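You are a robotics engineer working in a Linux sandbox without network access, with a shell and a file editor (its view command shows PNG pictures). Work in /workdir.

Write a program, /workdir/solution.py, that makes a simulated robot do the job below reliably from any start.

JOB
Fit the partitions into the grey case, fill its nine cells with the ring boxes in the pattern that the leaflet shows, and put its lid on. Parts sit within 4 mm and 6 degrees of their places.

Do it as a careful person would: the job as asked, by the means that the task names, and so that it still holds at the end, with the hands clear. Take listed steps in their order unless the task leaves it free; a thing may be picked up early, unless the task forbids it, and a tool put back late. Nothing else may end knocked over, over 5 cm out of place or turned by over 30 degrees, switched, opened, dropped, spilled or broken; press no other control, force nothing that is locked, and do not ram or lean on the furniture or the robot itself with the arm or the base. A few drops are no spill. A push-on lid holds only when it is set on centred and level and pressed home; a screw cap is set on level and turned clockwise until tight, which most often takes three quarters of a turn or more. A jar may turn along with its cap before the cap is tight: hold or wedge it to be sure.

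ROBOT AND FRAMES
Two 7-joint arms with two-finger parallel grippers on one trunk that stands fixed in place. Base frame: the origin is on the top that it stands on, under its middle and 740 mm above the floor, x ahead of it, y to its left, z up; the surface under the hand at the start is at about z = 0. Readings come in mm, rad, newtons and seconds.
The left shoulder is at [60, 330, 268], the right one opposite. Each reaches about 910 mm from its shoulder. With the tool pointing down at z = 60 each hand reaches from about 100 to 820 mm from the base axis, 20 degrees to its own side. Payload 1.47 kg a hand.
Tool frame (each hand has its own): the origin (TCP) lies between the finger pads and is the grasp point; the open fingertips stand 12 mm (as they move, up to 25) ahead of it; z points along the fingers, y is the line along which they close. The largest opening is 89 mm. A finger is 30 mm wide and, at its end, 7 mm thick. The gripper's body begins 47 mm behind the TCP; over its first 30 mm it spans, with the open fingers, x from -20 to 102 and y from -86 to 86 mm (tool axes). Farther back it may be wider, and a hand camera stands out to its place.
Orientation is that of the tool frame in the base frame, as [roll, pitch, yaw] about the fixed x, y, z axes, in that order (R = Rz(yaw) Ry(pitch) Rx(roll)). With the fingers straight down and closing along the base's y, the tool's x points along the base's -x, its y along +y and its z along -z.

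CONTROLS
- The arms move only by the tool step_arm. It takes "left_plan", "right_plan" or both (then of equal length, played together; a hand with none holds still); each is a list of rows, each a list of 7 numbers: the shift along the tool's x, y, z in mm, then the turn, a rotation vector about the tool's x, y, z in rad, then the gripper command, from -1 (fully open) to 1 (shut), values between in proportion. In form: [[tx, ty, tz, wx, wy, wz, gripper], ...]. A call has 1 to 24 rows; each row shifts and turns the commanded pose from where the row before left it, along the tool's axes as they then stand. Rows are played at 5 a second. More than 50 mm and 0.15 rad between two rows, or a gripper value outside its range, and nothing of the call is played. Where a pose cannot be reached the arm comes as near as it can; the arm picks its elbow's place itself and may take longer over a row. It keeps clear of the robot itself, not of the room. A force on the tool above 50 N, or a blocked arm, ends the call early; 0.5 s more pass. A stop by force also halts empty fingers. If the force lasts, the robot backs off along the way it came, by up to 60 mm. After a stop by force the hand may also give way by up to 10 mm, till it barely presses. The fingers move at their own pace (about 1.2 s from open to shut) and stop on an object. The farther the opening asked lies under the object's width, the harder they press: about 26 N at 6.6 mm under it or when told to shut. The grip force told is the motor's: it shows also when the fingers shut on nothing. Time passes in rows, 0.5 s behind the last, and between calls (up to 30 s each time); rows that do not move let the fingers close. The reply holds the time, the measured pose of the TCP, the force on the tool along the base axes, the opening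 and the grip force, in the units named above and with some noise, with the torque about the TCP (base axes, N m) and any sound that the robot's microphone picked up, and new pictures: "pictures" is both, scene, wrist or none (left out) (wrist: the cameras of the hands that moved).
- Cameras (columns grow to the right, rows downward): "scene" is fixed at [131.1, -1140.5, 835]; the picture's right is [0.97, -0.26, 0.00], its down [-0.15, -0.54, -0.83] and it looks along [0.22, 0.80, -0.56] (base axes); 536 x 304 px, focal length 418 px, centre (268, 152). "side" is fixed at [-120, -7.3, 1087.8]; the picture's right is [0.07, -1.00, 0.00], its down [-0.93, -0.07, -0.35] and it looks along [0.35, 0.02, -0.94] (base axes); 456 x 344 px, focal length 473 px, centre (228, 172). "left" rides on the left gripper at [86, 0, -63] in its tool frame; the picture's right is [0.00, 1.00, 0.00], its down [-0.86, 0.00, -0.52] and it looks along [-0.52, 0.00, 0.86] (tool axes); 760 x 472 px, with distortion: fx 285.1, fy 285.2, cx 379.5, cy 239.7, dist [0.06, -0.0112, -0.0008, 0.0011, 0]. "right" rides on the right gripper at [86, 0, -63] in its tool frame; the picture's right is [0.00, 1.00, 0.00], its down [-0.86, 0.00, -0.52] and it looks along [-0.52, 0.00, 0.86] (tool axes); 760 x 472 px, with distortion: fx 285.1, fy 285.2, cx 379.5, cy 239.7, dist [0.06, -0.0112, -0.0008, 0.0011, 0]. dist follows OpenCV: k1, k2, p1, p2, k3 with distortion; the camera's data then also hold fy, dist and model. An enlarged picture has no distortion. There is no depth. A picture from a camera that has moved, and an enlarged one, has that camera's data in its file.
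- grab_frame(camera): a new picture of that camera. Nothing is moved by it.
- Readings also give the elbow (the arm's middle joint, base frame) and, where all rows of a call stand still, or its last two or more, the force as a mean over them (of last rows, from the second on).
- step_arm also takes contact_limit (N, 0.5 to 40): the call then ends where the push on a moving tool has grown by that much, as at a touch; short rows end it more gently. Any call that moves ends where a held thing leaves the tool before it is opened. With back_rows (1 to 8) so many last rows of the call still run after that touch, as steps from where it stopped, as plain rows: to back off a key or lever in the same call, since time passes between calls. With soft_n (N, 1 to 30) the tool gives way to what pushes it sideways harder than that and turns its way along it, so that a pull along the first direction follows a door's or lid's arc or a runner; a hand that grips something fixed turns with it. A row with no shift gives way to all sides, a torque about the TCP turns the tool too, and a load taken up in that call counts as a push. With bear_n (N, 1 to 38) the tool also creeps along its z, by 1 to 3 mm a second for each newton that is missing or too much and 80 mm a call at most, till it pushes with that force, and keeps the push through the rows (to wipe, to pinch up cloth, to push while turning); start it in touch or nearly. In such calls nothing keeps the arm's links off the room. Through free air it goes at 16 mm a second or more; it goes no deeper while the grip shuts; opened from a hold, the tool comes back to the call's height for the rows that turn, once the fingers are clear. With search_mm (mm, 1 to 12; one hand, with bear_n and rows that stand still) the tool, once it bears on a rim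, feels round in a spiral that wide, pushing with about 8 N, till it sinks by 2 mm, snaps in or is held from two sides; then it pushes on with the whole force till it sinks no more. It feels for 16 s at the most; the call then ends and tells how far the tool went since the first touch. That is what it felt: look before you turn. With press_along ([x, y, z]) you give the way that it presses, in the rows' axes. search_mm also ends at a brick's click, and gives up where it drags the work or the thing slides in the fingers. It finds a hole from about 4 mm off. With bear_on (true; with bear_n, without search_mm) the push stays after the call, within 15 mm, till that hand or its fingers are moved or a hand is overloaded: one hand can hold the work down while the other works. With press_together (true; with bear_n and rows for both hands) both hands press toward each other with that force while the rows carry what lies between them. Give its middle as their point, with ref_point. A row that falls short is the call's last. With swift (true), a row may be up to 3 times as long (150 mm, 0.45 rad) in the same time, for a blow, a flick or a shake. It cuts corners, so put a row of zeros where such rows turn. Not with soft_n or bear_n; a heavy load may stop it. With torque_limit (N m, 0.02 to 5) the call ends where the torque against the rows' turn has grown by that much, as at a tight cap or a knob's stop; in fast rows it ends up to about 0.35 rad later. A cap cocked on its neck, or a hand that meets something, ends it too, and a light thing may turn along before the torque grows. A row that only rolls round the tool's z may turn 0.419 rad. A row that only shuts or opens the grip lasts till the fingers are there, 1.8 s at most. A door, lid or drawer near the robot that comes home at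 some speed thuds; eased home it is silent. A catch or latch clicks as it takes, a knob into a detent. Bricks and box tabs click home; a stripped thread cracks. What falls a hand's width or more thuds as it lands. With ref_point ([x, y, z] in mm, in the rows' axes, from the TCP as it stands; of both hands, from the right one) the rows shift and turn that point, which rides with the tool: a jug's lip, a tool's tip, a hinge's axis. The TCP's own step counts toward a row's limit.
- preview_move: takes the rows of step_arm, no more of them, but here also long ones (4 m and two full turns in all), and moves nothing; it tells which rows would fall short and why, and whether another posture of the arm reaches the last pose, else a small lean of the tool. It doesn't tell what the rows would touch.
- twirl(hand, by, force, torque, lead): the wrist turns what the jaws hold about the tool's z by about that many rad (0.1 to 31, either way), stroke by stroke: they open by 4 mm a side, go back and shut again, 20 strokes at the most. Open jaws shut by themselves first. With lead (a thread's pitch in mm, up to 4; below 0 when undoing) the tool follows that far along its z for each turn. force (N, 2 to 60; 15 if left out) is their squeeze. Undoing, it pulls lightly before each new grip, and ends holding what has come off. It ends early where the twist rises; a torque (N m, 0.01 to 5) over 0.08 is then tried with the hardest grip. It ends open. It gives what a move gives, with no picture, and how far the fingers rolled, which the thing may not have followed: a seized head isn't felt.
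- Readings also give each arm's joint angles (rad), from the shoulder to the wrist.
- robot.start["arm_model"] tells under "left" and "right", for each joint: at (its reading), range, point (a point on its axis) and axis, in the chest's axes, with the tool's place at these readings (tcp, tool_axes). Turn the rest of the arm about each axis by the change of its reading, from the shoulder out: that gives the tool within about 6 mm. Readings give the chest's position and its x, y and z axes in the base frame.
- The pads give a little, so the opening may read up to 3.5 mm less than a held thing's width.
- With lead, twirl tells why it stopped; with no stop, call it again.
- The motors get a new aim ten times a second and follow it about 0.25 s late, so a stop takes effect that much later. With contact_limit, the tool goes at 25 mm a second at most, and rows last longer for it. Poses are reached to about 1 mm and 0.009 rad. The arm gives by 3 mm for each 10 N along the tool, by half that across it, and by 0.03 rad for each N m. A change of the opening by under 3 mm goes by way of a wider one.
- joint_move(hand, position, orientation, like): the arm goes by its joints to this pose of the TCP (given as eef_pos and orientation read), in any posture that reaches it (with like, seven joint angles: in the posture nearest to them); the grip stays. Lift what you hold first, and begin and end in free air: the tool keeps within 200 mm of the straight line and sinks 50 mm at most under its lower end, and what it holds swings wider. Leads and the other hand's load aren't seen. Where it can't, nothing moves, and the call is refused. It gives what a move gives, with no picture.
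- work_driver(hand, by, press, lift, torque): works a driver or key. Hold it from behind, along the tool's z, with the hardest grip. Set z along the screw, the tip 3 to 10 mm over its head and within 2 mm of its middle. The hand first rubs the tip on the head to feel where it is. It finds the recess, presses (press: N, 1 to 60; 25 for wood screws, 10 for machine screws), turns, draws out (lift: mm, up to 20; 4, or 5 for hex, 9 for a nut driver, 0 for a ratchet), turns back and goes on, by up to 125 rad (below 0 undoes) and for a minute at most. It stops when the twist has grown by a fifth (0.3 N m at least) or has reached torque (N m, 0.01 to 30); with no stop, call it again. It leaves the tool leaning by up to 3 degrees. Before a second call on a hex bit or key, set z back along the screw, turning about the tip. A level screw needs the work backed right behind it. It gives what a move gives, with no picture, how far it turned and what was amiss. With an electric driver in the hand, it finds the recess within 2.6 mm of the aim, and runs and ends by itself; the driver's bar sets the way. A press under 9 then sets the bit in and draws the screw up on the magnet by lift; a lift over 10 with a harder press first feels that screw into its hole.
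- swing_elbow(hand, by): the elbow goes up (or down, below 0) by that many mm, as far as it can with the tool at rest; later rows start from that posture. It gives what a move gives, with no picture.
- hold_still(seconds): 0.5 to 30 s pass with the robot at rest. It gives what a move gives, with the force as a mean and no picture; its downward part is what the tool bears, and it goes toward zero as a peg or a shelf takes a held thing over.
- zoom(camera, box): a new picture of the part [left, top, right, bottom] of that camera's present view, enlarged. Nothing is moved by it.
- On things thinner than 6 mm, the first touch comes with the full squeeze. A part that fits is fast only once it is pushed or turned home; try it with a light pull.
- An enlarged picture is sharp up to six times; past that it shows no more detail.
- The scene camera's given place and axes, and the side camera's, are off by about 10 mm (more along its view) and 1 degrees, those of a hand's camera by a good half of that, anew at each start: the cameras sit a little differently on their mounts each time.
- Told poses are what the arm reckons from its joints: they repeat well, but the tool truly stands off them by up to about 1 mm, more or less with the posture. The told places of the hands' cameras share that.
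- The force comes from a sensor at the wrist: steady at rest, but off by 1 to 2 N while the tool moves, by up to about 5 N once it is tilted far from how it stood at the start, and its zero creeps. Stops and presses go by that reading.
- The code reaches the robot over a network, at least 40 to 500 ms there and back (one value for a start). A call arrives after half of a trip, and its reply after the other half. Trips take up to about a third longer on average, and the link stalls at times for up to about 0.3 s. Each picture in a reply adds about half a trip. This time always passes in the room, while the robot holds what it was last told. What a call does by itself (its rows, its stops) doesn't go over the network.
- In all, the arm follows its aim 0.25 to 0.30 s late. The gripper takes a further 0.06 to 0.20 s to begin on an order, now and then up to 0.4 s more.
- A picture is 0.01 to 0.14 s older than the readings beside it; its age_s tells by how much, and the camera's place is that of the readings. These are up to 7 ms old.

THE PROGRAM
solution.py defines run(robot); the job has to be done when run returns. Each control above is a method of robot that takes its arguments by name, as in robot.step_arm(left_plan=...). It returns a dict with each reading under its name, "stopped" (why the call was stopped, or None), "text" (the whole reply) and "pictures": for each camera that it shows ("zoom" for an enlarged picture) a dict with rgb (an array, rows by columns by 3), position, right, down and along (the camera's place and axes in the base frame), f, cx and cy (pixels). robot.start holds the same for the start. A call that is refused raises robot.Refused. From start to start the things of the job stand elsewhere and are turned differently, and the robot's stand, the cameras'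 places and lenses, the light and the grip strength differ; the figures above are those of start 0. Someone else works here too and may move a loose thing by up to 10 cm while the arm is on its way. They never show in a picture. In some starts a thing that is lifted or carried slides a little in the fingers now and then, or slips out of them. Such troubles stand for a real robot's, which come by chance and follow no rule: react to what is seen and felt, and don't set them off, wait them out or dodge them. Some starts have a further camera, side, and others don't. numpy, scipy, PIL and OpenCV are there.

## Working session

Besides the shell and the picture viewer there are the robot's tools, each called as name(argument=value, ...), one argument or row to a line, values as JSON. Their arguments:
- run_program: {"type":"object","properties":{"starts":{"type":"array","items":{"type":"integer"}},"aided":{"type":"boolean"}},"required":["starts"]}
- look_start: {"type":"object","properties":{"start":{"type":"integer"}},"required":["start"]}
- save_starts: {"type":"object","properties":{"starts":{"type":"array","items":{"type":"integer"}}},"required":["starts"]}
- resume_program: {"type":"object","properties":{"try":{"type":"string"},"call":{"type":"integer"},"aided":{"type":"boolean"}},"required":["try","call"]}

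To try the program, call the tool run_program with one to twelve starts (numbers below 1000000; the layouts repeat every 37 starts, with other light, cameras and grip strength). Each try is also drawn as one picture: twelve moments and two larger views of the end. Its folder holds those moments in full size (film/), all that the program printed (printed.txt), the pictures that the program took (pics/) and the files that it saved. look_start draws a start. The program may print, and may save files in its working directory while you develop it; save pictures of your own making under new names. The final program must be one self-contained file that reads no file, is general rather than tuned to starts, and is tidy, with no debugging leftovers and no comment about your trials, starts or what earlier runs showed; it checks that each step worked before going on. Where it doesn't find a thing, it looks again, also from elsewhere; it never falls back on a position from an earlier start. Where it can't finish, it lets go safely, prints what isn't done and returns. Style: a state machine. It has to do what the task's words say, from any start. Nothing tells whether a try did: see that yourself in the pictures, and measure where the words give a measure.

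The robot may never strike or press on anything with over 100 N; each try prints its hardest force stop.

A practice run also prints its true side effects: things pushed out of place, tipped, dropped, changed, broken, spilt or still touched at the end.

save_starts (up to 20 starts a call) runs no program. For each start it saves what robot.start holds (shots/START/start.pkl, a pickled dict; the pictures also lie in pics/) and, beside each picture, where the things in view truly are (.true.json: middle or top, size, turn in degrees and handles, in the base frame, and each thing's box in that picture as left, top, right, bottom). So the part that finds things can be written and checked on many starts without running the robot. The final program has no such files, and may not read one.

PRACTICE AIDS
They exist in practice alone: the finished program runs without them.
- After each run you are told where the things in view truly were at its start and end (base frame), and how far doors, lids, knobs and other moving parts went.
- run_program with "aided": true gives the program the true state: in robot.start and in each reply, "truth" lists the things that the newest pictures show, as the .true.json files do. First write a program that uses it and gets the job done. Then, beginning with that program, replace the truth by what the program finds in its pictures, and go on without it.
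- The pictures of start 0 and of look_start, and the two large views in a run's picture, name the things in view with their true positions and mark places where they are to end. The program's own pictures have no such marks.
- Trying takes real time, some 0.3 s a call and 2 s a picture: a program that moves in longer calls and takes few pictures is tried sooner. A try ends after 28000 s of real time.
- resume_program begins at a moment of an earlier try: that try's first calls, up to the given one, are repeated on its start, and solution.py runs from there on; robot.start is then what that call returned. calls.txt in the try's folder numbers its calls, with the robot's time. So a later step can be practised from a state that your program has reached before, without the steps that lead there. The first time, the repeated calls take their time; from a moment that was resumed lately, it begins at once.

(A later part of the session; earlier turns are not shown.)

```bash
cd /workdir; cat src/a_geom.py src/b_kin.py src/c_room.py src/d_arm.py
```

```text
"""Packs the ring box case: partitions, nine ring boxes, lid."""
import functools
import itertools
import math

import cv2
import numpy as np
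from scipy.optimize import least_squares
from scipy.spatial.transform import Rotation

# Lengths are in mm, angles in rad, places in the base frame unless a name says otherwise.

UP = np.array([0.0, 0.0, 1.0])


# ---------------------------------------------------------------- poses

def rot(vector):
    return cv2.Rodrigues(np.asarray(vector, float).reshape(3, 1))[0]


def rotvec(matrix):
    skew = np.array([matrix[2, 1] - matrix[1, 2], matrix[0, 2] - matrix[2, 0], matrix[1, 0] - matrix[0, 1]]) / 2
    sine, cosine = math.sqrt(skew @ skew), (np.trace(matrix) - 1) / 2
    if cosine < 0:
        return Rotation.from_matrix(matrix).as_rotvec()
    return skew * (math.atan2(sine, cosine) / sine if sine > 1e-9 else 1.0)


def pose(position=(0, 0, 0), matrix=None):
    result = np.eye(4)
    result[:3, 3] = position
    if matrix is not None:
        result[:3, :3] = matrix
    return result


def flat_pose(x, y, z, yaw):
    return pose((x, y, z), rot((0, 0, yaw)))


def nudge(six):
    """The pose made of a shift and a rotation vector."""
    return pose(six[:3], rot(six[3:6]))


def inverse(p):
    return pose(-p[:3, :3].T @ p[:3, 3], p[:3, :3].T)


def apply(p, points):
    return np.asarray(points, float) @ p[:3, :3].T + p[:3, 3]


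def shifted(p, shift):
    return pose(p[:3, 3] + shift, p[:3, :3])


def raised(p, height):
    return shifted(p, UP * height)


def yaw_of(p):
    return math.atan2(p[1, 0], p[0, 0])


def tilt_of(p):
    return math.acos(min(1.0, max(-1.0, p[2, 2])))


def wrap(angle, period=2 * math.pi):
    return (angle + period / 2) % period - period / 2


def apart(a, b):
    """Distance and angle between two poses."""
    return np.linalg.norm(a[:3, 3] - b[:3, 3]), np.linalg.norm(rotvec(a[:3, :3].T @ b[:3, :3]))


def turned_like(place, other):
    """Every part looks the same after half a turn: of its two poses, the one that is nearer to the other pose."""
    return place if place[:3, 0] @ other[:3, 0] >= 0 else place @ flat_pose(0, 0, 0, math.pi)


def levelled(p, z=None):
    return flat_pose(p[0, 3], p[1, 3], p[2, 3] if z is None else z, yaw_of(p))


def camera_pose(picture):
    left, _, right = np.linalg.svd(np.array([picture["right"], picture["down"], picture["along"]], float).T)
    return pose(picture["position"], left @ right)


def tool_down(yaw, lean=0.0):
    """Fingers down; the camera sits on the side opposite to yaw, and lean swings the fingers away from it."""
    return rot((0, 0, yaw)) @ rot((0, -lean, 0)) @ np.diag([-1.0, 1.0, -1.0])


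def line_points(a, b, spacing):
    a, b = np.asarray(a, float), np.asarray(b, float)
    count = max(2, int(round(np.linalg.norm(b - a) / spacing)) + 1)
    return a + np.linspace(0, 1, count)[:, None] * (b - a)


def rectangle(half_x, half_y, z):
    return np.array([[half_x, half_y, z], [-half_x, half_y, z], [-half_x, -half_y, z], [half_x, -half_y, z]], float)


# ---------------------------------------------------------------- arm kinematics

def turns(axis, angles):
    """A stack of rotations about y (axis 1) or z (axis 2)."""
    angles = np.asarray(angles, float)
    i, j = (axis + 1) % 3, (axis + 2) % 3
    result = np.zeros(angles.shape + (3, 3))
    result[..., axis, axis] = 1
    result[..., i, i] = result[..., j, j] = np.cos(angles)
    result[..., j, i] = np.sin(angles)
    result[..., i, j] = -result[..., j, i]
    return result


class Chain:
    """One arm. With all joints at zero it stands upright and its axes run along z, y, z, y, z, y, z."""

    def __init__(self, model, chest):
        frame, points, axes = pose(chest), [], []
        for point, axis, at in zip(model["point"], model["axis"], model["at"]):
            axis = np.array(axis) / np.linalg.norm(axis)
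            points.append(apply(frame, point))
            axes.append(frame[:3, :3] @ axis)
            frame = frame @ pose(point) @ pose(matrix=rot(-axis * at)) @ pose(-np.array(point))
        plane = np.array([1.0, 0.0, 1.0])
        self.sign = np.array([np.sign(axis[2 - i % 2]) for i, axis in enumerate(axes)])
        self.low, self.high = np.array(model["range"]).T
        self.shoulder = points[0]
        self.upper = (points[3] - points[0]) * plane
        self.fore = (points[4] - points[3]) * plane
        self.hand = (apply(frame, model["tcp"]) - points[4]) * plane
        self.mount = np.round(frame[:3, :3] @ np.array(model["tool_axes"]).T)

    def forward(self, joints):
        """Link rotations (n, 7, 3, 3) and the places of elbow, wrist and TCP for a stack of postures."""
        angles = np.atleast_2d(joints) * self.sign
        links = list(itertools.accumulate((turns(2 - i % 2, angles[:, i]) for i in range(7)), np.matmul))
        elbow = self.shoulder + links[2] @ self.upper
        wrist = elbow + links[3] @ self.fore
        return np.stack(links, 1), elbow, wrist, wrist + links[5] @ self.hand

    def tool(self, joints):
        links, _, _, tcp = self.forward(joints)
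        return pose(tcp[0], links[0, 6] @ self.mount)

    def postures(self, target, margin=0.04):
        """All postures that reach the pose, sampled along the last joint."""
        last = np.arange(self.low[6], self.high[6], 0.025)
        sixth = target[:3, :3] @ self.mount.T @ turns(2, -last)
        span = target[:3, 3] - sixth @ self.hand - self.shoulder
        length = np.linalg.norm(span, axis=1)
        along, hinge = span / length[:, None], sixth[:, :, 1]
        a, b = np.linalg.norm(self.upper), np.linalg.norm(self.fore)
        found = []
        with np.errstate(invalid="ignore", divide="ignore"):
            bend = (np.arccos((length ** 2 - a * a - b * b) / (2 * a * b))
                    + math.atan2(self.upper[0], self.upper[2]) - math.atan2(self.fore[0], self.fore[2]))
            inner = self.upper + turns(1, bend) @ self.fore
            slant = np.arctan2(inner[:, 0], inner[:, 2])
            overlap = (hinge * along).sum(1)
            size = np.sqrt(1 - overlap ** 2)
            first = (hinge - overlap[:, None] * along) / size[:, None]
            swivel = np.arccos(-overlap / (size * np.tan(bend - slant)))
            for side in (1, -1):
                across = np.cos(swivel)[:, None] * first + side * np.sin(swivel)[:, None] * np.cross(along, first)
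                third = np.stack([across, np.cross(along, across), along], 2) @ turns(1, -slant)
                rest = (third @ turns(1, bend)).transpose(0, 2, 1) @ sixth
                for lean in (1, -1):
                    found.append(np.stack([
                        np.arctan2(lean * third[:, 1, 2], lean * third[:, 0, 2]), lean * np.arccos(third[:, 2, 2]),
                        np.arctan2(lean * third[:, 2, 1], -lean * third[:, 2, 0]), bend,
                        np.arctan2(-rest[:, 0, 1], rest[:, 1, 1]), np.arctan2(-rest[:, 2, 0], rest[:, 2, 2]),
                        last], 1) * self.sign)
            found = np.concatenate(found)
            return found[((found > self.low + margin) & (found < self.high - margin)).all(1)]

    def follow(self, joints, target):
        """The posture that small joint steps lead to on the way to a nearby pose; None if it is out of reach."""
        joints = np.array(joints, float)
        for _ in range(40):
            links, elbow, wrist, tcp = (part[0] for part in self.forward(joints))
            error = np.r_[(target[:3, 3] - tcp) / 300, rotvec(target[:3, :3] @ (links[6] @ self.mount).T)]
            size = np.linalg.norm(error)
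            if size < 2e-4:
                return joints
            axes = np.array([links[i][:, 2 - i % 2] for i in range(7)]) * self.sign[:, None]
            levers = tcp - np.array([self.shoulder] * 3 + [elbow, wrist, wrist, tcp])
            jacobian = np.hstack([np.cross(axes, levers) / 300, axes]).T
            joints += jacobian.T @ np.linalg.solve(jacobian @ jacobian.T + 1e-4 * np.eye(6), error * min(1, 0.12 / size))
            if (joints < self.low).any() or (joints > self.high).any():
                break
        return None


# ---------------------------------------------------------------- clearance

MAX_OPENING = 88.8
# link, joint that it is measured from (shoulder, elbow, wrist), x, y, z, radius; the left arm is the mirror image
ARM_BALLS = np.array([
    (0, 0, 0, 0, -262, 62), (0, 0, 0, 0, -200, 48), (0, 0, 0, 0, -150, 48), (0, 0, 0, 0, -100, 48),
    (0, 0, 0, 0, -50, 48), (0, 0, 0, 0, 0, 52), (1, 0, 0, 70, 0, 54), (1, 0, 0, 65, 95, 54), (1, 0, 0, 0, 110, 50),
    (1, 0, 0, 0, 180, 48), (2, 1, -52, 0, -50, 48), (2, 1, 0, 0, 0, 52), (3, 1, 0, -70, 0, 52),
    (3, 1, -72, -65, 65, 52), (3, 1, -77, 0, 75, 50), (3, 1, -77, 0, 160, 45), (4, 2, 0, -20, -130, 40),
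    (4, 2, 0, -55, -75, 38), (4, 2, 0, -62, 0, 44), (5, 2, 0, 0, 0, 52), (5, 2, -76, 0, -15, 44),
    (5, 2, -76, 0, 35, 42), (5, 2, -76, 0, 85, 42)], float)
FOOT, FAR_LINKS = slice(0, 7), slice(16, None)
POST_BALLS = np.array([(0, 0, 25, 52), (25, 0, 90, 38), (-45, 0, 90, 48), (-120, 0, 810, 80)]
                      + [(*p, 32) for p in line_points((-40, 0, 130), (-150, 0, 720), 50)], float)


def tip_reach(opening):
    """How far the fingertips stand ahead of the TCP."""
    return float(np.interp(opening, (0, 22, 40, 53, 67, 89), (24.6, 25.0, 24.0, 22.3, 19.4, 14.5)))


def tool_balls(opening):
    """Fingers, gripper and camera as balls (x, y, z, radius) in the tool frame."""
    y, z = opening / 2, tip_reach(opening)
    finger = [(x, y + dy, z - dz, 1) for x in (-14, -5, 5, 14) for dy in (1, 6) for dz in (1, 11)]
    finger += [(x, y + 6.5, z - dz, 7) for x in (-8, 8) for dz in (24, 36)]
    finger += [(0, y + 11, z - 46, 14), (0, y + 26, z - 61, 17), (0, y / 2 + 30, -75, 20), (0, 18, -105, 36)]
    finger = np.array(finger, float)
    rest = [(0, 0, -140, 42), (86, 0, -71, 25), (70, 0, -105, 18), (48, 0, -130, 18)]
    return np.vstack([finger, finger * (1, -1, 1, 1), rest])


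def hull_balls(opening):
    """The rougher shape by which the robot keeps the tool clear of itself."""
    side = np.array([(0, opening / 2, 12, 18), (0, opening / 2 + 6, -20, 20), (0, 62, -58, 26), (0, 42, -100, 40)], float)
    return np.vstack([side, side * (1, -1, 1, 1), [(0, 0, -140, 44), (86, 0, -71, 28), (55, 0, -115, 25)]])


def moved_balls(p, balls):
    return np.column_stack([apply(p, balls[:, :3]), balls[:, 3]])


def block_balls(half):
    """Points over the faces of a block, as balls of no size."""
    grid = np.array(list(itertools.product(*(np.linspace(-h, h, 2 + int(h / 16)) for h in half))))
    return np.column_stack([grid, np.zeros(len(grid))])


def ball_gap(balls, others):
    """Least gap between each set of balls in a stack and the other balls."""
    a, b = balls[..., :3], others[..., :3]
    square = (a * a).sum(-1)[..., :, None] + (b * b).sum(-1)[..., None, :] - 2 * a @ np.swapaxes(b, -1, -2)
    return ((np.sqrt(np.abs(square)) - others[..., None, :, 3]).min(-1) - balls[..., 3]).min(-1)


def block_gap(balls, blocks):
    """Least gap between each set of balls in a stack and the blocks, given as (pose, half sizes)."""
    least = np.full(balls.shape[:-2], 1000.0)
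    flat = balls.reshape(-1, 4).T.copy()
    for place, half in blocks:
        outside = np.abs(place[:3, :3].T @ (flat[:3] - place[:3, 3:])) - half[:, None]
        distance = np.sqrt((np.maximum(outside, 0) ** 2).sum(0)) + np.minimum(outside.max(0), 0)
        least = np.minimum(least, (distance - flat[3]).reshape(balls.shape[:-1]).min(-1))
    return least


def arm_balls(chain, joints):
    """The balls of the links and the poses of the tool for a stack of postures."""
    links, elbow, wrist, tcp = chain.forward(joints)
    origins = np.stack([np.broadcast_to(chain.shoulder, elbow.shape), elbow, wrist], 1)
    local = ARM_BALLS[:, 2:5] * (1, chain.sign[0], 1)
    centres = origins[:, ARM_BALLS[:, 1].astype(int)] + np.einsum(
        "nkij,kj->nki", links[:, ARM_BALLS[:, 0].astype(int)], local)
    radii = np.broadcast_to(ARM_BALLS[:, 5:], centres.shape[:2] + (1,))
    return np.concatenate([centres, radii], 2), links[:, 6] @ chain.mount, tcp


def all_balls(chain, joints, tool):
    """The balls of the links and those of the tool for a stack of postures."""
    links, turn, tcp = arm_balls(chain, joints)
    centres = tcp[:, None] + tool[:, :3] @ turn.transpose(0, 2, 1)
    return links, np.concatenate([centres, np.broadcast_to(tool[:, 3:], centres.shape[:2] + (1,))], 2)


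class Space:
    """The room that one arm has: walls, the rest of the robot, leaflet stands and low things."""

    # from the walls, the table top, the post, the arms; links and tool from the stands; tool from low things
    MARGINS = np.array([22.0, 130.0, 5.0, 26.0, 25.0, 25.0, 10.0])

    def __init__(self, chain, opening, load, walls, stands, things, other_arm):
        self.chain, self.walls, self.stands, self.things, self.other_arm = chain, walls, stands, things, other_arm
        rough = np.vstack([hull_balls(opening), load[::3]])
        self.tool, self.rough = np.vstack([rough, tool_balls(opening), load]), len(rough)

    def slack(self, joints, arm_only=False):
        """By how much each posture is clear beyond each margin."""
        links, tool = all_balls(self.chain, joints, self.tool[:self.rough] if arm_only else self.tool)
        moving, rough, fine = links[:, FOOT.stop - 1:], tool[:, :self.rough], tool[:, self.rough:]
        both = np.concatenate([moving, rough], 1)
        arms = np.min([ball_gap(np.concatenate([links[:, FAR_LINKS], rough], 1), links[:, FOOT]),
                       ball_gap(rough, links[:, 7:18]) + 16, ball_gap(both, self.other_arm)], 0)
        gaps = [block_gap(both, self.walls), moving[:, :, 2].min(1), ball_gap(both, POST_BALLS), arms,
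                block_gap(moving, self.stands)]
        if not arm_only:
            gaps += [block_gap(fine, self.stands), block_gap(fine, self.things)]
        return np.column_stack(gaps) - self.MARGINS[:len(gaps)]

    def best_postures(self, target, near=None, count=3):
        """A few clear postures for the pose, unlike each other, as (cost, joints), the best first."""
        found = self.chain.postures(target)[::2]
        if not len(found):
            return []
        to_limit = np.minimum(found - self.chain.low, self.chain.high - found)
        cost = ((600 - self.chain.forward(found)[1][:, 2]) / 300 + 0.25 * found[:, 2] ** 2 + 0.25 * found[:, 4] ** 2
                + 1.5 * np.exp(-to_limit / 0.2).sum(1) + 3.0 * np.exp(-np.abs(found[:, 5]) / 0.2)
                + 1.5 * np.exp(-(found[:, 3] - 0.4) / 0.25))
        if near is not None:
            cost += 0.15 * np.abs(found - near).sum(1)
        keep = cost < cost.min() + 3.5
        found, cost = found[keep], cost[keep]
        slack = self.slack(found, arm_only=True).min(1)
        cost = np.where(slack > 0, cost + 2.0 * np.exp(-np.maximum(slack, 0) / 12), np.inf)
        best = []
        while len(best) < count and np.isfinite(cost.min()):
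            best.append((cost.min(), found[cost.argmin()]))
            cost[np.abs(found - best[-1][1]).max(1) < 0.6] = np.inf
        return best

    def passable(self, way, floor):
        for a, b in zip(way, way[1:]):
            between = line_points(a, b, 0.04)
            if (self.slack(between[::6]) < floor).any() or (self.slack(between) < floor).any():
                return False
        return True

    def route(self, start, goal, retry=0):
        """Postures to go through, by straight joint moves; None if no way is found. Each retry gives another way."""
        floor = np.minimum(0.0, self.slack(np.array([start, goal])).min(0) - 2)
        ends = [(start, goal)]
        for height in (0, 25, 60, 130, 220):
            if height:
                lifted = [self.chain.follow(q, raised(self.chain.tool(q), height)) for q in (start, goal)]
                ends.append(tuple(old if new is None else new for old, new in zip(ends[-1], lifted)))
            a, b = ends[-1]
            low = [self.chain.tool(q)[2, 3] for q in (a, b)]
            middle = self.chain.tool((a + b) / 2)
            bowed = self.chain.follow((a + b) / 2, raised(middle, max(0.0, max(low) - middle[2, 3])))
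            for way in ([start, a, b, goal], [start, a, bowed, b, goal]):
                if retry < 2 and height >= 100 * retry and all(q is not None for q in way) and self.passable(way, floor):
                    return way[1:]
        dice = np.random.default_rng(retry)
        for attempt in range(240):
            a, b = ends[attempt % len(ends)]
            spread = 0.25 + attempt / 250
            vias = [np.clip(a + (b - a) * share + dice.normal(0, spread, 7) * (1, 0.6, 1, 0.8, 0.6, 0.6, 0.6),
                            self.chain.low + 0.1, self.chain.high - 0.1)
                    for share in ((0.5,), (0.2, 0.8))[attempt % 2]]
            way = [start, a, *vias, b, goal]
            if self.slack(np.array(vias)).min() > 10 and self.passable(way, floor):
                return way[1:]
        return None


# ---------------------------------------------------------------- moving

class Trouble(Exception):
    """A step did not work; the state that tried it may look again and retry."""


class Arm:
    """One arm with its gripper: keeps the newest readings and plays moves."""

    def __init__(self, robot, name, readings):
        self.robot, self.name, self.readings = robot, name, readings
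        self.chain = Chain(robot.start["arm_model"][name], robot.start["chest position"])
        self.opening = MAX_OPENING
        self.load = np.zeros((0, 4))
        self.mount = inverse(self.pose) @ camera_pose(robot.start["pictures"][name])
        self.mount_error = np.zeros(6)
        self.calibrated = False
        self.gains = None
        self.aim = self.pose

    def reading(self, key):
        return np.array(self.readings[f"{self.name}_{key}"], float)

    @property
    def pose(self):
        return pose(self.reading("eef_pos"), Rotation.from_euler("xyz", self.reading("orientation")).as_matrix())

    @property
    def joints(self):
        return self.reading("joint angles")

    @property
    def width(self):
        return float(self.reading("grip_width"))

    @property
    def parking(self):
        """High over its own side, with the shoulder's bulge turned to the back."""
        side = self.chain.sign[0]
        return np.array([1.45 * side, -0.1, -1.45 * side, 1.25, 0.0, 1.9, -1.6 * side]) * self.chain.sign

    def note(self, reply):
        self.readings.update(reply)
        return reply

    def play(self, rows, **options):
        command = float(np.clip(1 - 2 * self.opening / MAX_OPENING, -1, 1))
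        plan = [[float(value) for value in row] + [command] for row in rows]
        return self.note(self.robot.step_arm(**{f"{self.name}_plan": plan}, **options))

    def rows_through(self, targets, step):
        rows = []
        for start, end in zip([self.aim, *targets], targets):
            turn, shift = rotvec(start[:3, :3].T @ end[:3, :3]), end[:3, 3] - start[:3, 3]
            count = math.ceil(max(1, np.linalg.norm(shift) / step, np.linalg.norm(turn) / min(0.1, step / 150)))
            rows += [np.r_[(start[:3, :3] @ rot(turn * i / count)).T @ shift / count, turn / count] for i in range(count)]
        return rows

    def glide(self, *targets, step=20.0, **options):
        """Goes straight from pose to pose; tells whether it got to the last one."""
        rows = self.rows_through(targets, step)
        for first in range(0, len(rows), 24):
            if self.play(rows[first:first + 24], **options)["stopped"]:
                self.aim = self.pose
                return False
        distance, angle = apart(self.pose, targets[-1])
        arrived = distance < 3 and angle < 0.03
        self.aim = targets[-1] if arrived else self.pose
        return arrived

    def grip(self, opening):
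        self.opening = opening
        self.play([np.zeros(6)])

    def joint_move(self, joints):
        target = self.chain.tool(joints)
        reply = self.note(self.robot.joint_move(
            hand=self.name, position=target[:3, 3].tolist(), like=np.asarray(joints).tolist(),
            orientation=Rotation.from_matrix(target[:3, :3]).as_euler("xyz").tolist()))
        self.aim = self.pose if reply["stopped"] else target
        return not reply["stopped"]

    def legs(self, start, goal):
        """Splits a joint move until the tool keeps near the straight line between the ends of each part."""
        path = self.chain.forward(start + np.linspace(0, 1, 9)[:, None] * (goal - start))[3]
        stray = np.linalg.norm(path - (path[0] + np.linspace(0, 1, 9)[:, None] * (path[-1] - path[0])), axis=1)
        if stray.max() < 120 and path[:, 2].min() > min(path[0, 2], path[-1, 2]) - 30:
            return [goal] if np.abs(goal - start).max() > 0.004 else []
        return self.legs(start, (start + goal) / 2) + self.legs((start + goal) / 2, goal)
```

```bash
cd /workdir; cat src/e_parts.py src/f_plan.py
```

```text
# ---------------------------------------------------------------- the parts and their places

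# The case's frame lies on the table under its middle; x points away from the robot, y along the long side.
CASE_HALF = np.array([85.5, 103.5])
CASE_RIM, CASE_WALL, CASE_FLOOR = 26.0, 3.0, 3.0
SLOT_X, SLOT_Y = 28.0, 34.0
HOLDER_HALF, HOLDER_TOP = np.array([96.5, 114.5]), 12.0
RACK_BED, RACK_TOP = 6.0, 14.0
# A part's frame lies at its middle, with x along its length and z up. The lid is measured without its bow.
HALF = {"long": np.array([99.5, 1.5, 11.0]), "short": np.array([81.5, 1.5, 11.0]),
        "box": np.array([27.0, 20.0, 20.0]), "lid": np.array([107.0, 89.0, 14.0])}
BOW_HALF, KNOT_WIDTH = np.array([34.0, 12.0, 10.0]), 22.0
LID_SEAT = 31.0
LEAFLET_HALF_WIDTH, LEAFLET_LENGTH, LEAFLET_TOP, LEAFLET_LEAN = 210.0, 308.0, 268.0, math.radians(30)
# The leaflet's view from above: the far row first, each row from left to right.
PATTERN = (("blue", "green", "red"), ("cream", "yellow", "cream"), ("red", "green", "blue"))


class Part:
    def __init__(self, kind, place, colour=None):
        self.kind, self.pose, self.colour = kind, place, colour
        self.half = HALF[kind]
        self.seen_from = 0.0

    def __str__(self):
        return {"box": f"{self.colour} ring box", "lid": "lid"}.get(self.kind, f"{self.kind} partition")

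    @property
    def blocks(self):
        blocks = [(self.pose, self.half)]
        if self.kind == "lid":
            blocks.append((self.pose @ pose(UP * (self.half[2] + BOW_HALF[2])), BOW_HALF))
        return blocks


class Seat:
    """Where one part belongs, in the case's frame."""

    def __init__(self, step, kind, x, y, z, yaw, colour=None):
        self.step, self.kind, self.colour, self.local = step, kind, colour, flat_pose(x, y, z, yaw)
        self.part = None
        self.tries = 0

    def __str__(self):
        return f"{Part(self.kind, None, self.colour)} at ({self.local[0, 3]:.0f}, {self.local[1, 3]:.0f}) in the case"

    def takes(self, part):
        return (part.kind, part.colour) == (self.kind, self.colour)


def seats_in_order():
    """The leaflet's steps: long partitions, short partitions, the three rows, the lid."""
    across, level = math.pi / 2, CASE_FLOOR + HALF["long"][2]
    seats = [Seat(0, "long", x, 0, level, across) for x in (SLOT_X, -SLOT_X)]
    seats += [Seat(1, "short", 0, y, level, 0) for y in (SLOT_Y, -SLOT_Y)]
    for row, colours in enumerate(PATTERN):
        seats += [Seat(2 + row, "box", 2 * SLOT_X * (1 - row), 2 * SLOT_Y * (1 - column), CASE_FLOOR + HALF["box"][2],
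                       across, colour) for column, colour in enumerate(colours)]
    return seats + [Seat(5, "lid", 0, 0, LID_SEAT, across)]


class Grasp:
    """A way to hold a part: the TCP's pose in the part's frame, and the openings round it."""

    def __init__(self, local, width, play, cost):
        self.local, self.width, self.cost = local, width, cost
        self.opening, self.release = width + 2 * play, width + 7

    def squared(self, held):
        """A part's pose in the tool frame once the shut fingers have centred it and turned it square to them."""
        meant = inverse(self.local)
        return pose(held[:3, 3] * (1, 0, 1), rot(rotvec(held[:3, :3] @ meant[:3, :3].T) * (0, 1, 0)) @ meant[:3, :3])


def pinch(yaw, lean, along, lowest, width):
    """The TCP's pose with the fingertips' lower corner at the height lowest and their middle near along."""
    turn = tool_down(yaw, lean)
    tip = turn[:, 0] * along * (1, 1, 0) + UP * (lowest + 15 * abs(math.sin(lean)))
    return pose(tip - turn[:, 2] * (tip_reach(width) - 6) + UP * 6 * math.cos(lean), turn)


def grasps_for(part):
    """Upright grasps first; the tool leans only about the line along which the fingers close."""
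    found = []
    leans = [math.radians(degrees) for degrees in (0, -14, 14, -26, 26, -36, 36)]
    for yaw, lean in itertools.product((0, math.pi), leans):
        if part.kind == "box":
            for turn, width, cost in ((0, 2 * part.half[1], 0), (math.pi / 2, 2 * part.half[0], 1.0)):
                for play in (8, 4):
                    found.append(Grasp(pinch(yaw + turn, lean, 0, 5.5, width), width, play,
                                       cost + 5 * abs(lean) + (1.5 if play < 8 else 0)))
        elif part.kind == "lid":
            found.append(Grasp(pinch(yaw, lean, 0, part.half[2] + 2.5, KNOT_WIDTH), KNOT_WIDTH, 9, 8 * abs(lean)))
        else:
            for along in (12, 0, 30, -12, -30, 55, -55) if part.kind == "long" else (0,):
                found.append(Grasp(pinch(yaw, lean, along, -3 if abs(along) < 20 else -1, 3), 3, 5.5,
                                   6 * abs(lean) + (abs(along - 12) / 15 if part.kind == "long" else 0)))
    return found


def tray_blocks(place, half, wall, top):
    return [(place @ pose((x, y, 0)), np.array([half_x, half_y, top]))
            for x, y, half_x, half_y in frame_patch(*(half - wall), wall)]


def frame_patch(half_x, half_y, width):
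    """The four rectangles (x, y, half x, half y) of a band that lies round a rectangle."""
    return [(side * (half_x + width / 2), 0, width / 2, half_y + width) for side in (1, -1)] + [
        (0, side * (half_y + width / 2), half_x, width / 2) for side in (1, -1)]


class Table:
    """What is known of the things on the table."""

    def __init__(self):
        self.case = None
        self.leaflet = None
        self.reach = np.full(2, -math.inf)
        self.fence = math.inf
        self.parts = []
        self.seats = seats_in_order()

    def walls(self):
        """Blocks for all that lies ahead of and to the left of the table top that has been seen."""
        far, left = np.maximum(self.reach, (450, 440))
        return [(pose((0, left + 500, 0)), np.array([3000, 500, 3000])), (pose((far + 500, 0, 0)), np.array([500, 3000, 3000]))]

    def leaflet_blocks(self):
        slab = np.array([85, LEAFLET_HALF_WIDTH, LEAFLET_LENGTH / 2])
        return [] if self.leaflet is None else [(self.leaflet @ pose(matrix=rot((0, LEAFLET_LEAN, 0))) @ pose(slab * (1, 0, 1)), slab)]

    def stands(self):
        """Blocks for the leaflet, and for whatever may stand in the neighbouring workplace beyond the fence."""
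        if self.case is None:
            return self.leaflet_blocks()
        return self.leaflet_blocks() + [(pose((self.case[0, 3] + 610, self.fence - 500, 0)), np.array([500, 500, LEAFLET_TOP]))]

    def things(self, without=None):
        """Blocks for the table top and the low things on it."""
        blocks = [(pose(-UP * 100), np.array([3000, 3000, 100]))]
        if self.case is not None:
            blocks += tray_blocks(self.case, CASE_HALF, CASE_WALL, CASE_RIM) + [(self.case, np.r_[CASE_HALF, CASE_FLOOR])]
            blocks += tray_blocks(self.case, HOLDER_HALF, 10.0, HOLDER_TOP)
        return blocks + [block for part in self.parts if part is not without for block in part.blocks]

    def set_case(self, place):
        """The parts that sit in the case go with it."""
        if self.case is not None:
            place = turned_like(place, self.case)
            for seat in self.seats:
                if seat.part:
                    seat.part.pose = place @ inverse(self.case) @ seat.part.pose
        self.case = place
        self.fence = min(self.fence, place[1, 3] - 400)

    def in_case(self, point):
        return bool((np.abs(apply(inverse(self.case), point)[:2]) < CASE_HALF).all())

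    def seat_of(self, part):
        return next((seat for seat in self.seats if seat.part is part), None)

    def forget(self, part):
        if self.seat_of(part):
            self.seat_of(part).part = None
        self.parts = [other for other in self.parts if other is not part]

    def note(self, found):
        """Takes in parts that were just seen. One that is too many of its sort has been moved: the nearest."""
        fresh = []
        for new in found:
            same = sorted((old for old in self.parts if str(old) == str(new) and old not in fresh),
                          key=lambda old: apart(old.pose, new.pose)[0])
            wanted = sum(seat.takes(new) for seat in self.seats)
            moved = apart(same[0].pose, new.pose)[0] if same else math.inf
            if moved > 16 and sum(str(old) == str(new) for old in self.parts) < wanted:
                self.parts.append(new)
                fresh.append(new)
            elif same:
                old = same[0] if moved <= 16 else min(same, key=lambda old: bool(self.seat_of(old)))
                if moved > 6 and self.seat_of(old):
                    self.seat_of(old).part = None
                if not self.seat_of(old) and (moved > 6 or new.seen_from < old.seen_from + 60):
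                    old.pose, old.seen_from = turned_like(new.pose, old.pose), new.seen_from
                fresh.append(old)
        for part in fresh:
            self.fence = min(self.fence, part.pose[1, 3] - np.abs(part.pose[1, :3]) @ part.half - 30)
            for other in self.parts:
                if other not in fresh and other.kind == part.kind == "box" and apart(other.pose, part.pose)[0] < 30:
                    self.forget(other)
        return fresh


# ---------------------------------------------------------------- planning a transfer

HOVER = 75.0


def space_for(arm, other, table, opening=None, without=None, other_joints=None):
    other_joints = other.joints if other_joints is None else other_joints
    balls = np.vstack([part[0] for part in all_balls(other.chain, other_joints, hull_balls(other.width))])
    return Space(arm.chain, arm.width if opening is None else opening, arm.load,
                 table.walls(), table.stands(), table.things(without), balls)


def shaft(space, low, height, near=None):
    """A posture at that height over a pose from which the tool can go straight down to it, as (cost, joints)."""
    for cost, joints in space.best_postures(low, near):
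        way = [joints]
        for share in (0.33, 0.67, 1.0):
            if way[-1] is not None:
                way.append(space.chain.follow(way[-1], raised(low, height * share)))
        if way[-1] is not None and space.slack(np.array(way), arm_only=True).min() > 0:
            return cost, way[-1]
    return math.inf, None


def finger_gap(tool_pose, openings, blocks):
    """Least gap between the tool and the blocks on its way straight down to a pose."""
    balls = np.vstack([tool_balls(opening) for opening in openings])
    return block_gap(np.array([moved_balls(raised(tool_pose, height), balls) for height in (0, 10, 20, 35, 60)]), blocks).min()


def stand_cost(table, tool_pose, opening):
    gap = finger_gap(tool_pose, (opening,), table.stands())
    return max(0.0, 30 - gap) / 10 if gap > 6 else math.inf


class Transfer:
    """One arm takes one part, with one grasp, to one pose."""

    def __init__(self, cost, arm, part, grasp, goal, over_part, over_goal):
        self.cost, self.arm, self.part, self.grasp, self.goal = cost, arm, part, grasp, goal
        self.over_part, self.over_goal = over_part, over_goal
        self.origin = part.pose


def best_transfer(arms, table, part, goals, shunned, limit=math.inf):
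    """The best way to bring the part to one of the poses, or None.

    The first arm is preferred, the idle one is taken as parked, and picks that went wrong before cost more."""
    best, around = None, table.things(without=part)
    for grasp in sorted(grasps_for(part), key=lambda grasp: grasp.cost):
        if grasp.cost + 1.5 > limit:
            break
        pick = part.pose @ grasp.local
        gap = finger_gap(pick, (grasp.opening, grasp.width), around)
        base = grasp.cost + max(0.0, 4 - gap) / 3 + stand_cost(table, pick, grasp.opening)
        if gap < 0.8 or base + 1.5 > limit:
            continue
        drops = [(goal, goal @ grasp.local) for goal in goals if finger_gap(goal @ grasp.local, (grasp.release,), around) > 0.8]
        for swap, (arm, other) in zip((0.0, 0.8), itertools.permutations(arms)):
            extra = swap + 3 * sum(who is arm and np.allclose(apart(where, pick), 0, atol=(8, 0.15)) for who, where in shunned)
            if not drops or not arm.calibrated or base + extra + 1.5 > limit:
                continue
            space = space_for(arm, other, table, grasp.opening, part, other.parking)
            start_cost, start = shaft(space, pick, HOVER)
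            for goal, drop in drops:
                cost = base + extra + start_cost + stand_cost(table, drop, grasp.release)
                if cost + 0.7 < limit:
                    end_cost, end = shaft(space, drop, HOVER * 0.7, start)
                    if cost + end_cost < limit:
                        limit = cost + end_cost
                        best = Transfer(limit, arm, part, grasp, goal, start, end)
    return best


def both_ways(goal):
    return [goal, goal @ flat_pose(0, 0, 0, math.pi)]


def viewpoint(arm, other, table, point, height, yaws, aside=0.0):
    """A posture from which the camera has the point in the part of its picture that the fingers leave free.

    Gives (cost, joints); the tool leans only if it must."""
    space = space_for(arm, other, table, other_joints=other.parking)
    for lean in (0.0, 0.3, -0.25, 0.55):
        options = []
        for yaw in yaws:
            turn = tool_down(yaw, lean)
            sight = turn @ (-0.35, 0, 1)
            eye = point + sight * (height + 63 - point[2]) / sight[2] + turn[:, 1] * aside
            target = pose(eye - turn @ arm.mount[:3, 3], turn)
            if (block_gap(moved_balls(target, tool_balls(arm.width)), table.things() + table.stands()) > 30
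                    and not hidden(eye, point[None], table.leaflet_blocks())[0]):
                options += space.best_postures(target, arm.joints, 1)
        if options:
            cost, joints = min(options, key=lambda option: option[0])
            return cost + 6 * abs(lean), joints
    return math.inf, None
```

```bash
cd /workdir; cat src/g_view.py src/h_fit.py src/i_see.py
```

```text
# ---------------------------------------------------------------- pictures

# The tints of each material, from its sheen to its shade.
TINTS = {"table": [(-0.14, -0.15), (-0.19, -0.18)], "grey": [(0.0, 0.0), (0.02, -0.02)],
         "cream": [(0.05, -0.12), (0.05, -0.18)], "card": [(0.12, -0.24), (0.15, -0.33), (0.17, -0.42)],
         "wood": [(0.16, -0.08), (0.22, -0.14), (0.36, -0.22)], "red": [(0.5, 0.08), (0.9, 0.12)],
         "green": [(-0.4, -0.23), (-0.7, -0.33)], "blue": [(-0.14, 0.28), (-0.35, 0.5)],
         "yellow": [(0.21, -0.8), (0.23, -1.2)]}
BOX_COLOURS = sorted({colour for row in PATTERN for colour in row})


def tint_of(rgb):
    """Red and blue against green, as logarithms: the same in light and in shade."""
    level = np.log(rgb + 3.0)
    return level[..., ::2] - level[..., 1:2]


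def share(rgb, *materials):
    """From 0 to 1: how surely each colour is that of one of the materials."""
    tint = tint_of(rgb)
    red, blue = tint[..., 0], tint[..., 1]
    own, rest = (np.sqrt(functools.reduce(np.minimum, [
        (red - r) ** 2 + (blue - b) ** 2 for name, tints in TINTS.items() if (name in materials) == chosen
        for r, b in tints])) for chosen in (True, False))
    return np.clip(0.5 + (rest - own) / (rest + own + 1e-6), 0, 1)


def white_balance(rgb):
    """Gains that give the green table top its usual tint."""
    small = cv2.resize(rgb, None, fx=0.25, fy=0.25, interpolation=cv2.INTER_AREA).reshape(-1, 3)
    tint = tint_of(small.astype(float))
    green = (np.abs(tint.mean(1) + 0.25) < 0.16) & (tint[:, 0] < -0.02) & (small[:, 1] > 40)
    red, blue = np.exp(np.array(TINTS["table"][0]) - np.median(tint[green], 0)) if green.mean() > 0.02 else (1, 1)
    return np.array([red, 1, blue], np.float32)


class View:
    """A picture of a hand camera, with where it was taken from."""

    def __init__(self, picture, arm):
        if arm.gains is None:
            arm.gains = white_balance(picture["rgb"])
        self.arm, self.width = arm, arm.width
        self.rgb = cv2.GaussianBlur(picture["rgb"].astype(np.float32) * arm.gains, (0, 0), 0.7)
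        self.rgb *= 100 / max(10.0, np.median(self.rgb[::4, ::4, 1]))
        self.told = camera_pose(picture)
        self.tool = self.told @ inverse(arm.mount)
        self.focal = np.array([picture["f"], picture.get("fy", picture["f"])])
        self.centre = np.array([picture["cx"], picture["cy"]])
        self.dist = np.array(picture.get("dist", np.zeros(5)), float)

    @property
    def camera(self):
        return self.told @ nudge(self.arm.mount_error)

    @property
    def eye(self):
        return self.camera[:3, 3]

    def pixels(self, points, camera=None):
        """Where the points show; far outside the picture for those that are behind or beside the camera."""
        local = apply(inverse(self.camera if camera is None else camera), points)
        depth = np.maximum(local[..., 2], 1e-3)
        x, y = local[..., 0] / depth, local[..., 1] / depth
        square = np.minimum(x * x + y * y, 3.0)
        k1, k2, p1, p2, k3 = self.dist
        gain = 1 + square * (k1 + square * (k2 + square * k3))
        x, y = np.clip(x, -3, 3), np.clip(y, -3, 3)
        return np.stack([x * gain + 2 * p1 * x * y + p2 * (square + 2 * x * x),
                         y * gain + 2 * p2 * x * y + p1 * (square + 2 * y * y)], -1) * self.focal + self.centre

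    def rays(self, pixels):
        matrix = np.array([[self.focal[0], 0, self.centre[0]], [0, self.focal[1], self.centre[1]], [0, 0, 1]])
        flat = cv2.undistortPoints(np.asarray(pixels, float).reshape(-1, 1, 2), matrix, self.dist)[:, 0]
        return np.column_stack([flat, np.ones(len(flat))]) @ self.camera[:3, :3].T

    def on_level(self, pixels, z):
        """Where the pixels' rays meet the level z; nan for those that do not go down."""
        rays = self.rays(pixels)
        return self.eye + rays * ((z - self.eye[2]) / np.where(rays[:, 2] < -0.05, rays[:, 2], np.nan))[:, None]

    def clear(self):
        """1 where the picture shows something other than the hand's own fingers."""
        balls = moved_balls(self.tool, hull_balls(self.width)[:8] + (0, 0, 0, 8))
        near = np.zeros(self.rgb.shape[:2], np.uint8)
        for ball, pixel in zip(balls, self.pixels(balls[:, :3])):
            radius = self.focal[0] * 1.5 * ball[3] / np.linalg.norm(ball[:3] - self.eye)
            cv2.circle(near, tuple(int(value) for value in pixel), int(radius), 1, -1)
        smooth = cv2.blur(self.rgb, (3, 3))
        brightest = smooth.max(2)
        dark = (brightest < 52) & (brightest - smooth.min(2) < 5 + 0.1 * brightest)
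        fingers = cv2.morphologyEx(near & dark, cv2.MORPH_CLOSE, np.ones((3, 3)))
        return 1 - cv2.dilate(cv2.morphologyEx(fingers, cv2.MORPH_OPEN, np.ones((5, 5))), np.ones((5, 5))).astype(np.float32)

    def at(self, pixels):
        """The colours at an array of pixels, and which of them are in clear view."""
        grid = pixels.reshape(-1, pixels.shape[-2], 2).astype(np.float32)
        colours = cv2.remap(self.rgb, grid, None, cv2.INTER_LINEAR).reshape(pixels.shape[:-1] + (3,))
        return colours, cv2.remap(self.clear, grid, None, cv2.INTER_LINEAR).reshape(pixels.shape[:-1]) > 0.99

    def sample(self, points):
        return self.at(self.pixels(points))

    def steepness(self, points):
        """The sine of the angle at which the camera looks down on the points."""
        return (self.eye[2] - points[..., 2]) / np.linalg.norm(points - self.eye, axis=-1)


class Sheet:
    """A grid on a level plane: rows run along x, columns along y."""

    def __init__(self, centre, half, step):
        self.step = step
        offsets = [np.arange(-h, h + 0.01, step) for h in np.broadcast_to(half, 2)]
        self.points = np.stack([*np.meshgrid(*offsets, indexing="ij"), np.zeros([len(o) for o in offsets])], -1) + centre

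    def peaks(self, score, least, spacing):
        """Row and column of the local maxima, the highest first."""
        size = int(spacing / self.step) | 1
        found = np.argwhere((score >= cv2.dilate(score, np.ones((size, size)))) & (score > least))
        return [tuple(cell) for cell in found[np.argsort(-score[tuple(found.T)])]]

    def layers(self, views, z, *cues):
        """What each cue says of the plane at height z, from the view that sees each cell most steeply; 0 where unseen."""
        points = self.points + UP * z
        colours, steepest = np.zeros(points.shape, np.float32), np.full(points.shape[:2], 0.4)
        for view in views:
            seen, clear = view.sample(points)
            steep = view.steepness(points) * clear
            colours[steep > steepest] = seen[steep > steepest]
            steepest = np.maximum(steep, steepest)
        return [(cue(colours) * (steepest > 0.4)).astype(np.float32) for cue in cues]

    def match(self, patches, yaws, least, spacing):
        """Places where a pattern fits, as (score, pose), the best first.

        A patch is a layer, a weight and rectangles (x, y, half x, half y) over which the layer's mean is taken."""
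        reach = max(math.hypot(abs(x) + half_x, abs(y) + half_y) for _, _, parts in patches for x, y, half_x, half_y in parts)
        offsets = Sheet((0, 0, 0), self.step * math.ceil(reach / self.step), self.step).points
        scores = []
        for yaw in yaws:
            local, total = offsets @ rot((0, 0, yaw)), 0
            for layer, weight, parts in patches:
                kernel = sum(np.clip(0.5 + (half_x - np.abs(local[..., 0] - x)) / self.step, 0, 1)
                             * np.clip(0.5 + (half_y - np.abs(local[..., 1] - y)) / self.step, 0, 1)
                             for x, y, half_x, half_y in parts)
                total = total + cv2.filter2D(layer, -1, weight * kernel / kernel.sum(), borderType=cv2.BORDER_CONSTANT)
            scores.append(total)
        best, turn = np.max(scores, 0), np.argmax(scores, 0)
        return [(best[cell], flat_pose(*self.points[cell], yaws[turn[cell]])) for cell in self.peaks(best, least, spacing)]


# ---------------------------------------------------------------- fitting edges

class Edge:
    """A straight edge in a thing's frame. Across it, toward out, its cue falls; with no cue any step counts.

    For a thin line the cue falls to both sides."""

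    def __init__(self, a, b, out, cue, spacing=5.0, weight=1.0, thin=False):
        a, b = np.asarray(a, float), np.asarray(b, float)
        self.along = (b - a) / np.linalg.norm(b - a)
        trim = min(2.5, 0.35 * np.linalg.norm(b - a)) * self.along
        self.points = line_points(a + trim, b - trim, spacing)
        self.out, self.cue, self.weight, self.thin = np.asarray(out, float), cue, weight, thin

    def strength(self, colours, span):
        inner, middle, outer = slice(None, -2 * span), slice(span, -span), slice(2 * span, None)
        level = colours if self.cue is None else self.cue(colours)
        if self.thin:
            return level[:, middle] - np.maximum(level[:, inner], level[:, outer])
        level = cv2.blur(level, (2 * span - 3, 1))
        fall = level[:, inner] - level[:, outer]
        return np.linalg.norm(fall, axis=2) / 2 if self.cue is None else fall

    def find(self, view, place, reach, blocks):
        """For the points in clear view: the points, the pixels of the nearby step (nan for none), the normals."""
        points = apply(place, self.points)
        pixels, ahead, beside = view.pixels(points + np.array([(0, 0, 0), self.along, self.out])[:, None] @ place[:3, :3].T)
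        tangents = (ahead - pixels) / np.maximum(np.linalg.norm(ahead - pixels, axis=1, keepdims=True), 1e-6)
        normals = tangents[:, ::-1] * (1, -1)
        normals *= np.sign(((beside - pixels) * normals).sum(1, keepdims=True))
        span = 6 if self.thin else max(2, reach // 2)
        offsets = np.arange(-2 * reach - span - 1, 2 * reach + span + 2) / 2
        lanes = np.array([-1.0, 0.0, 1.0])[:, None, None, None] * tangents[:, None]
        colours, clear = view.at(pixels[:, None] + normals[:, None] * offsets[:, None] + lanes)
        clear, offsets = clear.all(0), offsets[span:-span]
        clear = clear[:, :-2 * span] & clear[:, 2 * span:]
        strength = self.strength(colours.mean(0), span)
        peak = (strength * clear * np.exp(-0.5 * (offsets / reach) ** 2))[:, 1:-1].argmax(1) + 1
        before, top, after = (strength[np.arange(len(peak)), peak + i] for i in (-1, 0, 1))
        offset = offsets[peak] + np.clip(0.25 * (before - after) / np.minimum(before - 2 * top + after, -1e-6), -1, 1)
        found = pixels + normals * np.where((top > 5) & (top > 0.97 * np.maximum(before, after)), offset, np.nan)[:, None]
        shown = clear[:, len(offsets) // 2] & ~hidden(view.eye, points, blocks)
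        return self.points[shown], found[shown], normals[shown]


def hidden(eye, points, blocks):
    """Which points lie behind one of the blocks, or close beside its outline."""
    result = np.zeros(len(points), bool)
    for place, half in blocks:
        start = apply(inverse(place), eye)
        rays = apply(inverse(place), points) - start + 1e-9
        low, high = (-half - 1.5 - start) / rays, (half + 1.5 - start) / rays
        enter, leave = np.minimum(low, high).max(1), np.maximum(low, high).min(1)
        result |= (enter < leave) & (enter < 0.97) & (leave > 0)
    return result


class Fit:
    """The pose at which a model's edges fall on those in the pictures.

    model(eye) gives the edges to be seen from a point of the thing's frame. loose tells how far the pose may be off
    along and about its own axes, and blocks what may stand in the way."""

    MOUNT_LOOSE = np.array([6.0, 6.0, 6.0, 0.012, 0.012, 0.012])

    def __init__(self, views, model, start, loose, reaches=(8, 4, 2), blocks=()):
        self.views, self.model, self.start, self.loose, self.blocks = views, model, start, np.asarray(loose, float), blocks
        self.pose, self.change, self.found = start, np.zeros(6), []
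        for reach in reaches:
            self.search(reach)
            self.solve(max(0.5, reach / 5))

    def search(self, reach):
        self.found = [(view, edge, *edge.find(view, self.pose, reach, self.blocks))
                      for view in self.views for edge in self.model(apply(inverse(self.pose), view.eye))]

    def solve(self, scale, calibrate=False):
        """Moves the pose, and with calibrate also the camera on its hand, to suit the steps that were found."""
        arm, batches = self.views[0].arm, []
        spread = np.r_[self.loose, self.MOUNT_LOOSE * calibrate]
        values, free = np.r_[self.change, arm.mount_error], spread > 0
        for view in self.views:
            columns = [np.concatenate(column) for column in zip(*(
                (points, pixels, normals, np.full(len(points), edge.weight))
                for source, edge, points, pixels, normals in self.found if source is view))]
            batches.append((view, *(column[np.isfinite(columns[1][:, 0])] for column in columns)))

        def misses(scaled):
            values[free] = scaled * spread[free]
            place, parts = self.start @ nudge(values[:6]), [scaled]
            for view, points, pixels, normals, weights in batches:
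                miss = ((view.pixels(apply(place, points), view.told @ nudge(values[6:])) - pixels) * normals).sum(1)
                parts.append(weights * np.sign(miss) * np.sqrt(np.log1p((miss / scale) ** 2)))
            return np.concatenate(parts)

        best = least_squares(misses, values[free] / spread[free], method="lm", xtol=1e-3, ftol=1e-4, max_nfev=200)
        values[free] = best.x * spread[free]
        self.pose, self.change, arm.mount_error = self.start @ nudge(values[:6]), values[:6], values[6:]

    def support(self, chosen=lambda edge: True, within=1.5):
        """Of the chosen edges: how many points have a step where the model puts them, and how many are in view."""
        hits = shown = 0
        for view, edge, points, pixels, normals in self.found:
            if chosen(edge) and len(points):
                miss = ((view.pixels(apply(self.pose, points)) - pixels) * normals).sum(1)
                hits, shown = hits + int((np.abs(miss) < within).sum()), shown + len(points)
        return hits, shown

    def quality(self, least=10, **options):
        """The share of the edges in view that fit; it counts as if at least so many points were in view."""
        hits, shown = self.support(**options)
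        return hits / max(shown, least)


def calibrate(fits):
    """Finds how a camera truly sits on its hand from the fits of one thing in several views; gives the joint fit."""
    joint = Fit([fit.views[0] for fit in fits], fits[0].model, fits[0].start, ON_TABLE, (), fits[0].blocks)
    for fit in fits:
        turn = inverse(joint.pose) @ fit.pose
        flip = np.array([-1, -1, 1]) if turn[0, 0] < 0 else 1
        joint.found += [(view, edge, points * flip, pixels, normals) for view, edge, points, pixels, normals in fit.found]
    joint.solve(20.0, calibrate=True)
    for reach in (3, 2, 2):
        joint.solve(1.0, calibrate=True)
        joint.search(reach)
    joint.solve(0.5, calibrate=True)
    return joint


def of(*materials):
    return lambda rgb: 40 * share(rgb, *materials)


def mix(red, green, blue):
    return lambda rgb: rgb @ np.array([red, green, blue], np.float32)


def ring(corners, cue, sign=1, **options):
    """The edges of a level polygon round the origin whose corners run anticlockwise."""
    return [Edge(a, b, sign * np.cross(b - a, UP) / np.linalg.norm(b - a), cue, **options)
            for a, b in zip(corners, np.roll(corners, -1, 0))]


def outline(half, cue, eye):
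    """The edges of a block that stand against the background; very short ones count more."""
    edges, axes = [], np.eye(3)
    for i, side_j, side_k in itertools.product(range(3), (1, -1), (1, -1)):
        j, k = (i + 1) % 3, (i + 2) % 3
        if (side_j * eye[j] > half[j]) != (side_k * eye[k] > half[k]):
            corner = side_j * axes[j] + side_k * axes[k]
            edges.append(Edge((corner - axes[i]) * half, (corner + axes[i]) * half, corner, cue,
                              weight=2.5 if half[i] < 2 else 1.0))
    return edges


# ---------------------------------------------------------------- finding things

ON_TABLE = np.array([15.0, 15.0, 0, 0, 0, 0.15])


def paper(rgb):
    return share(rgb, "grey", "cream") * np.clip((rgb[..., 1] - 70) / 30, 0, 1)


def signed(cue):
    return lambda rgb: 2 * cue(rgb) - 1


def bare_table(rgb):
    return (np.abs(tint_of(rgb) - np.mean(TINTS["table"], 0)).max(-1) < 0.075) * (rgb[..., 1] > 25) * 1.0


def sheet_under(views, step, reach=520):
    eyes = np.array([view.eye for view in views]) * (1, 1, 0)
    return Sheet((eyes.max(0) + eyes.min(0)) / 2, (eyes.max(0) - eyes.min(0))[:2] / 2 + reach, step)


def table_reach(view):
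    """How far ahead and to the left bare table top is seen: there is no wall before that."""
    small = cv2.resize(view.rgb, None, fx=0.5, fy=0.5, interpolation=cv2.INTER_AREA)
    bare = cv2.morphologyEx(bare_table(cv2.blur(small, (3, 3))).astype(np.uint8), cv2.MORPH_OPEN, np.ones((7, 7)))
    points = view.on_level(np.argwhere(bare)[:, ::-1] * 2 + 0.5, 0) if bare.any() else np.zeros((0, 3))
    points = points[np.linalg.norm(points - view.eye, axis=1) < 2.6 * view.eye[2]]
    return np.sort(points[:, :2], 0)[-12] if len(points) > 100 else np.full(2, -math.inf)


def case_edges(eye):
    """The outer edge of the rim, but not where the wall under it shows as a sliver that would blur it."""
    edges = ring(rectangle(*CASE_HALF, CASE_RIM), mix(0, 0, 1), spacing=7)
    return [edge for edge in edges if not 0.012 < (eye - edge.points[0]) @ edge.out / (eye[2] - CASE_RIM) < 0.12 + eye[2] / 1500]


def fit_case(view, start, loose, blocks=()):
    """First by the border of its grey, which nothing inside the case can mimic, then by the rim's edge."""
    border = ring(rectangle(*CASE_HALF, CASE_RIM), of("grey", "cream"), spacing=10)
    rough = Fit([view], lambda eye: border, start, loose, (26, 12, 6), blocks)
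    return Fit([view], case_edges, rough.pose, loose, (6, 3, 2), blocks)


def find_case(views):
    """The empty case: a pale floor in a wooden holder on the table."""
    sheet = sheet_under(views, 4.0)
    pale, = sheet.layers(views, CASE_RIM / 2, signed(paper))
    wood, bare = sheet.layers(views, HOLDER_TOP, lambda rgb: share(rgb, "wood"), signed(bare_table))
    patches = [(pale, 1.0, [(0, 0, *(CASE_HALF - 10))]), (wood, 1.0, frame_patch(*CASE_HALF, 12)),
               (bare, 0.5, frame_patch(*(HOLDER_HALF + 4), 12))]
    for _, place in sheet.match(patches, np.radians(np.arange(-84, 91, 6)), 0.7, 150)[:3]:
        view = min(views, key=lambda view: np.linalg.norm(view.pixels(place[:3, 3]) - view.centre + (0, 60)))
        fit = fit_case(view, place, ON_TABLE + (0, 0, 8, 0.01, 0.01, 0))
        if fit.quality(70) > 0.7:
            fit.start = flat_pose(*place_on_level(view, fit.pose, 0), wrap(yaw_of(fit.pose), math.pi))
            return fit
    return None


def place_on_level(view, place, z):
    """The point at height z on the line from the camera through the pose."""
    return view.eye + (place[:3, 3] - view.eye) * (z - view.eye[2]) / (place[2, 3] - view.eye[2])


def find_leaflet(view, far_wall):
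    """The foot of the leaflet's stand, as (score, pose): bare table in front and at both sides, paper behind."""
    sheet = sheet_under([view], 4.0)
    pale, bare = sheet.layers([view], 0, signed(paper), signed(bare_table))
    half = LEAFLET_HALF_WIDTH
    patches = [(pale, 1.0, [(12, 0, 10, half)]), (pale, -0.5, [(-7, 0, 5, half)]), (bare, 0.3, [(-12, 0, 10, half)]),
               (pale, 0.3, [(8, side * (half - 12), 6, 10) for side in (1, -1)]),
               (pale, -0.3, [(6, side * (half + 16), 6, 10) for side in (1, -1)])]
    found = sheet.match(patches, np.radians(np.arange(-24, 25, 2)), 1.2, 300)
    return next((foot for foot in found if foot[1][0, 3] < far_wall - 80), (0.0, None))
```

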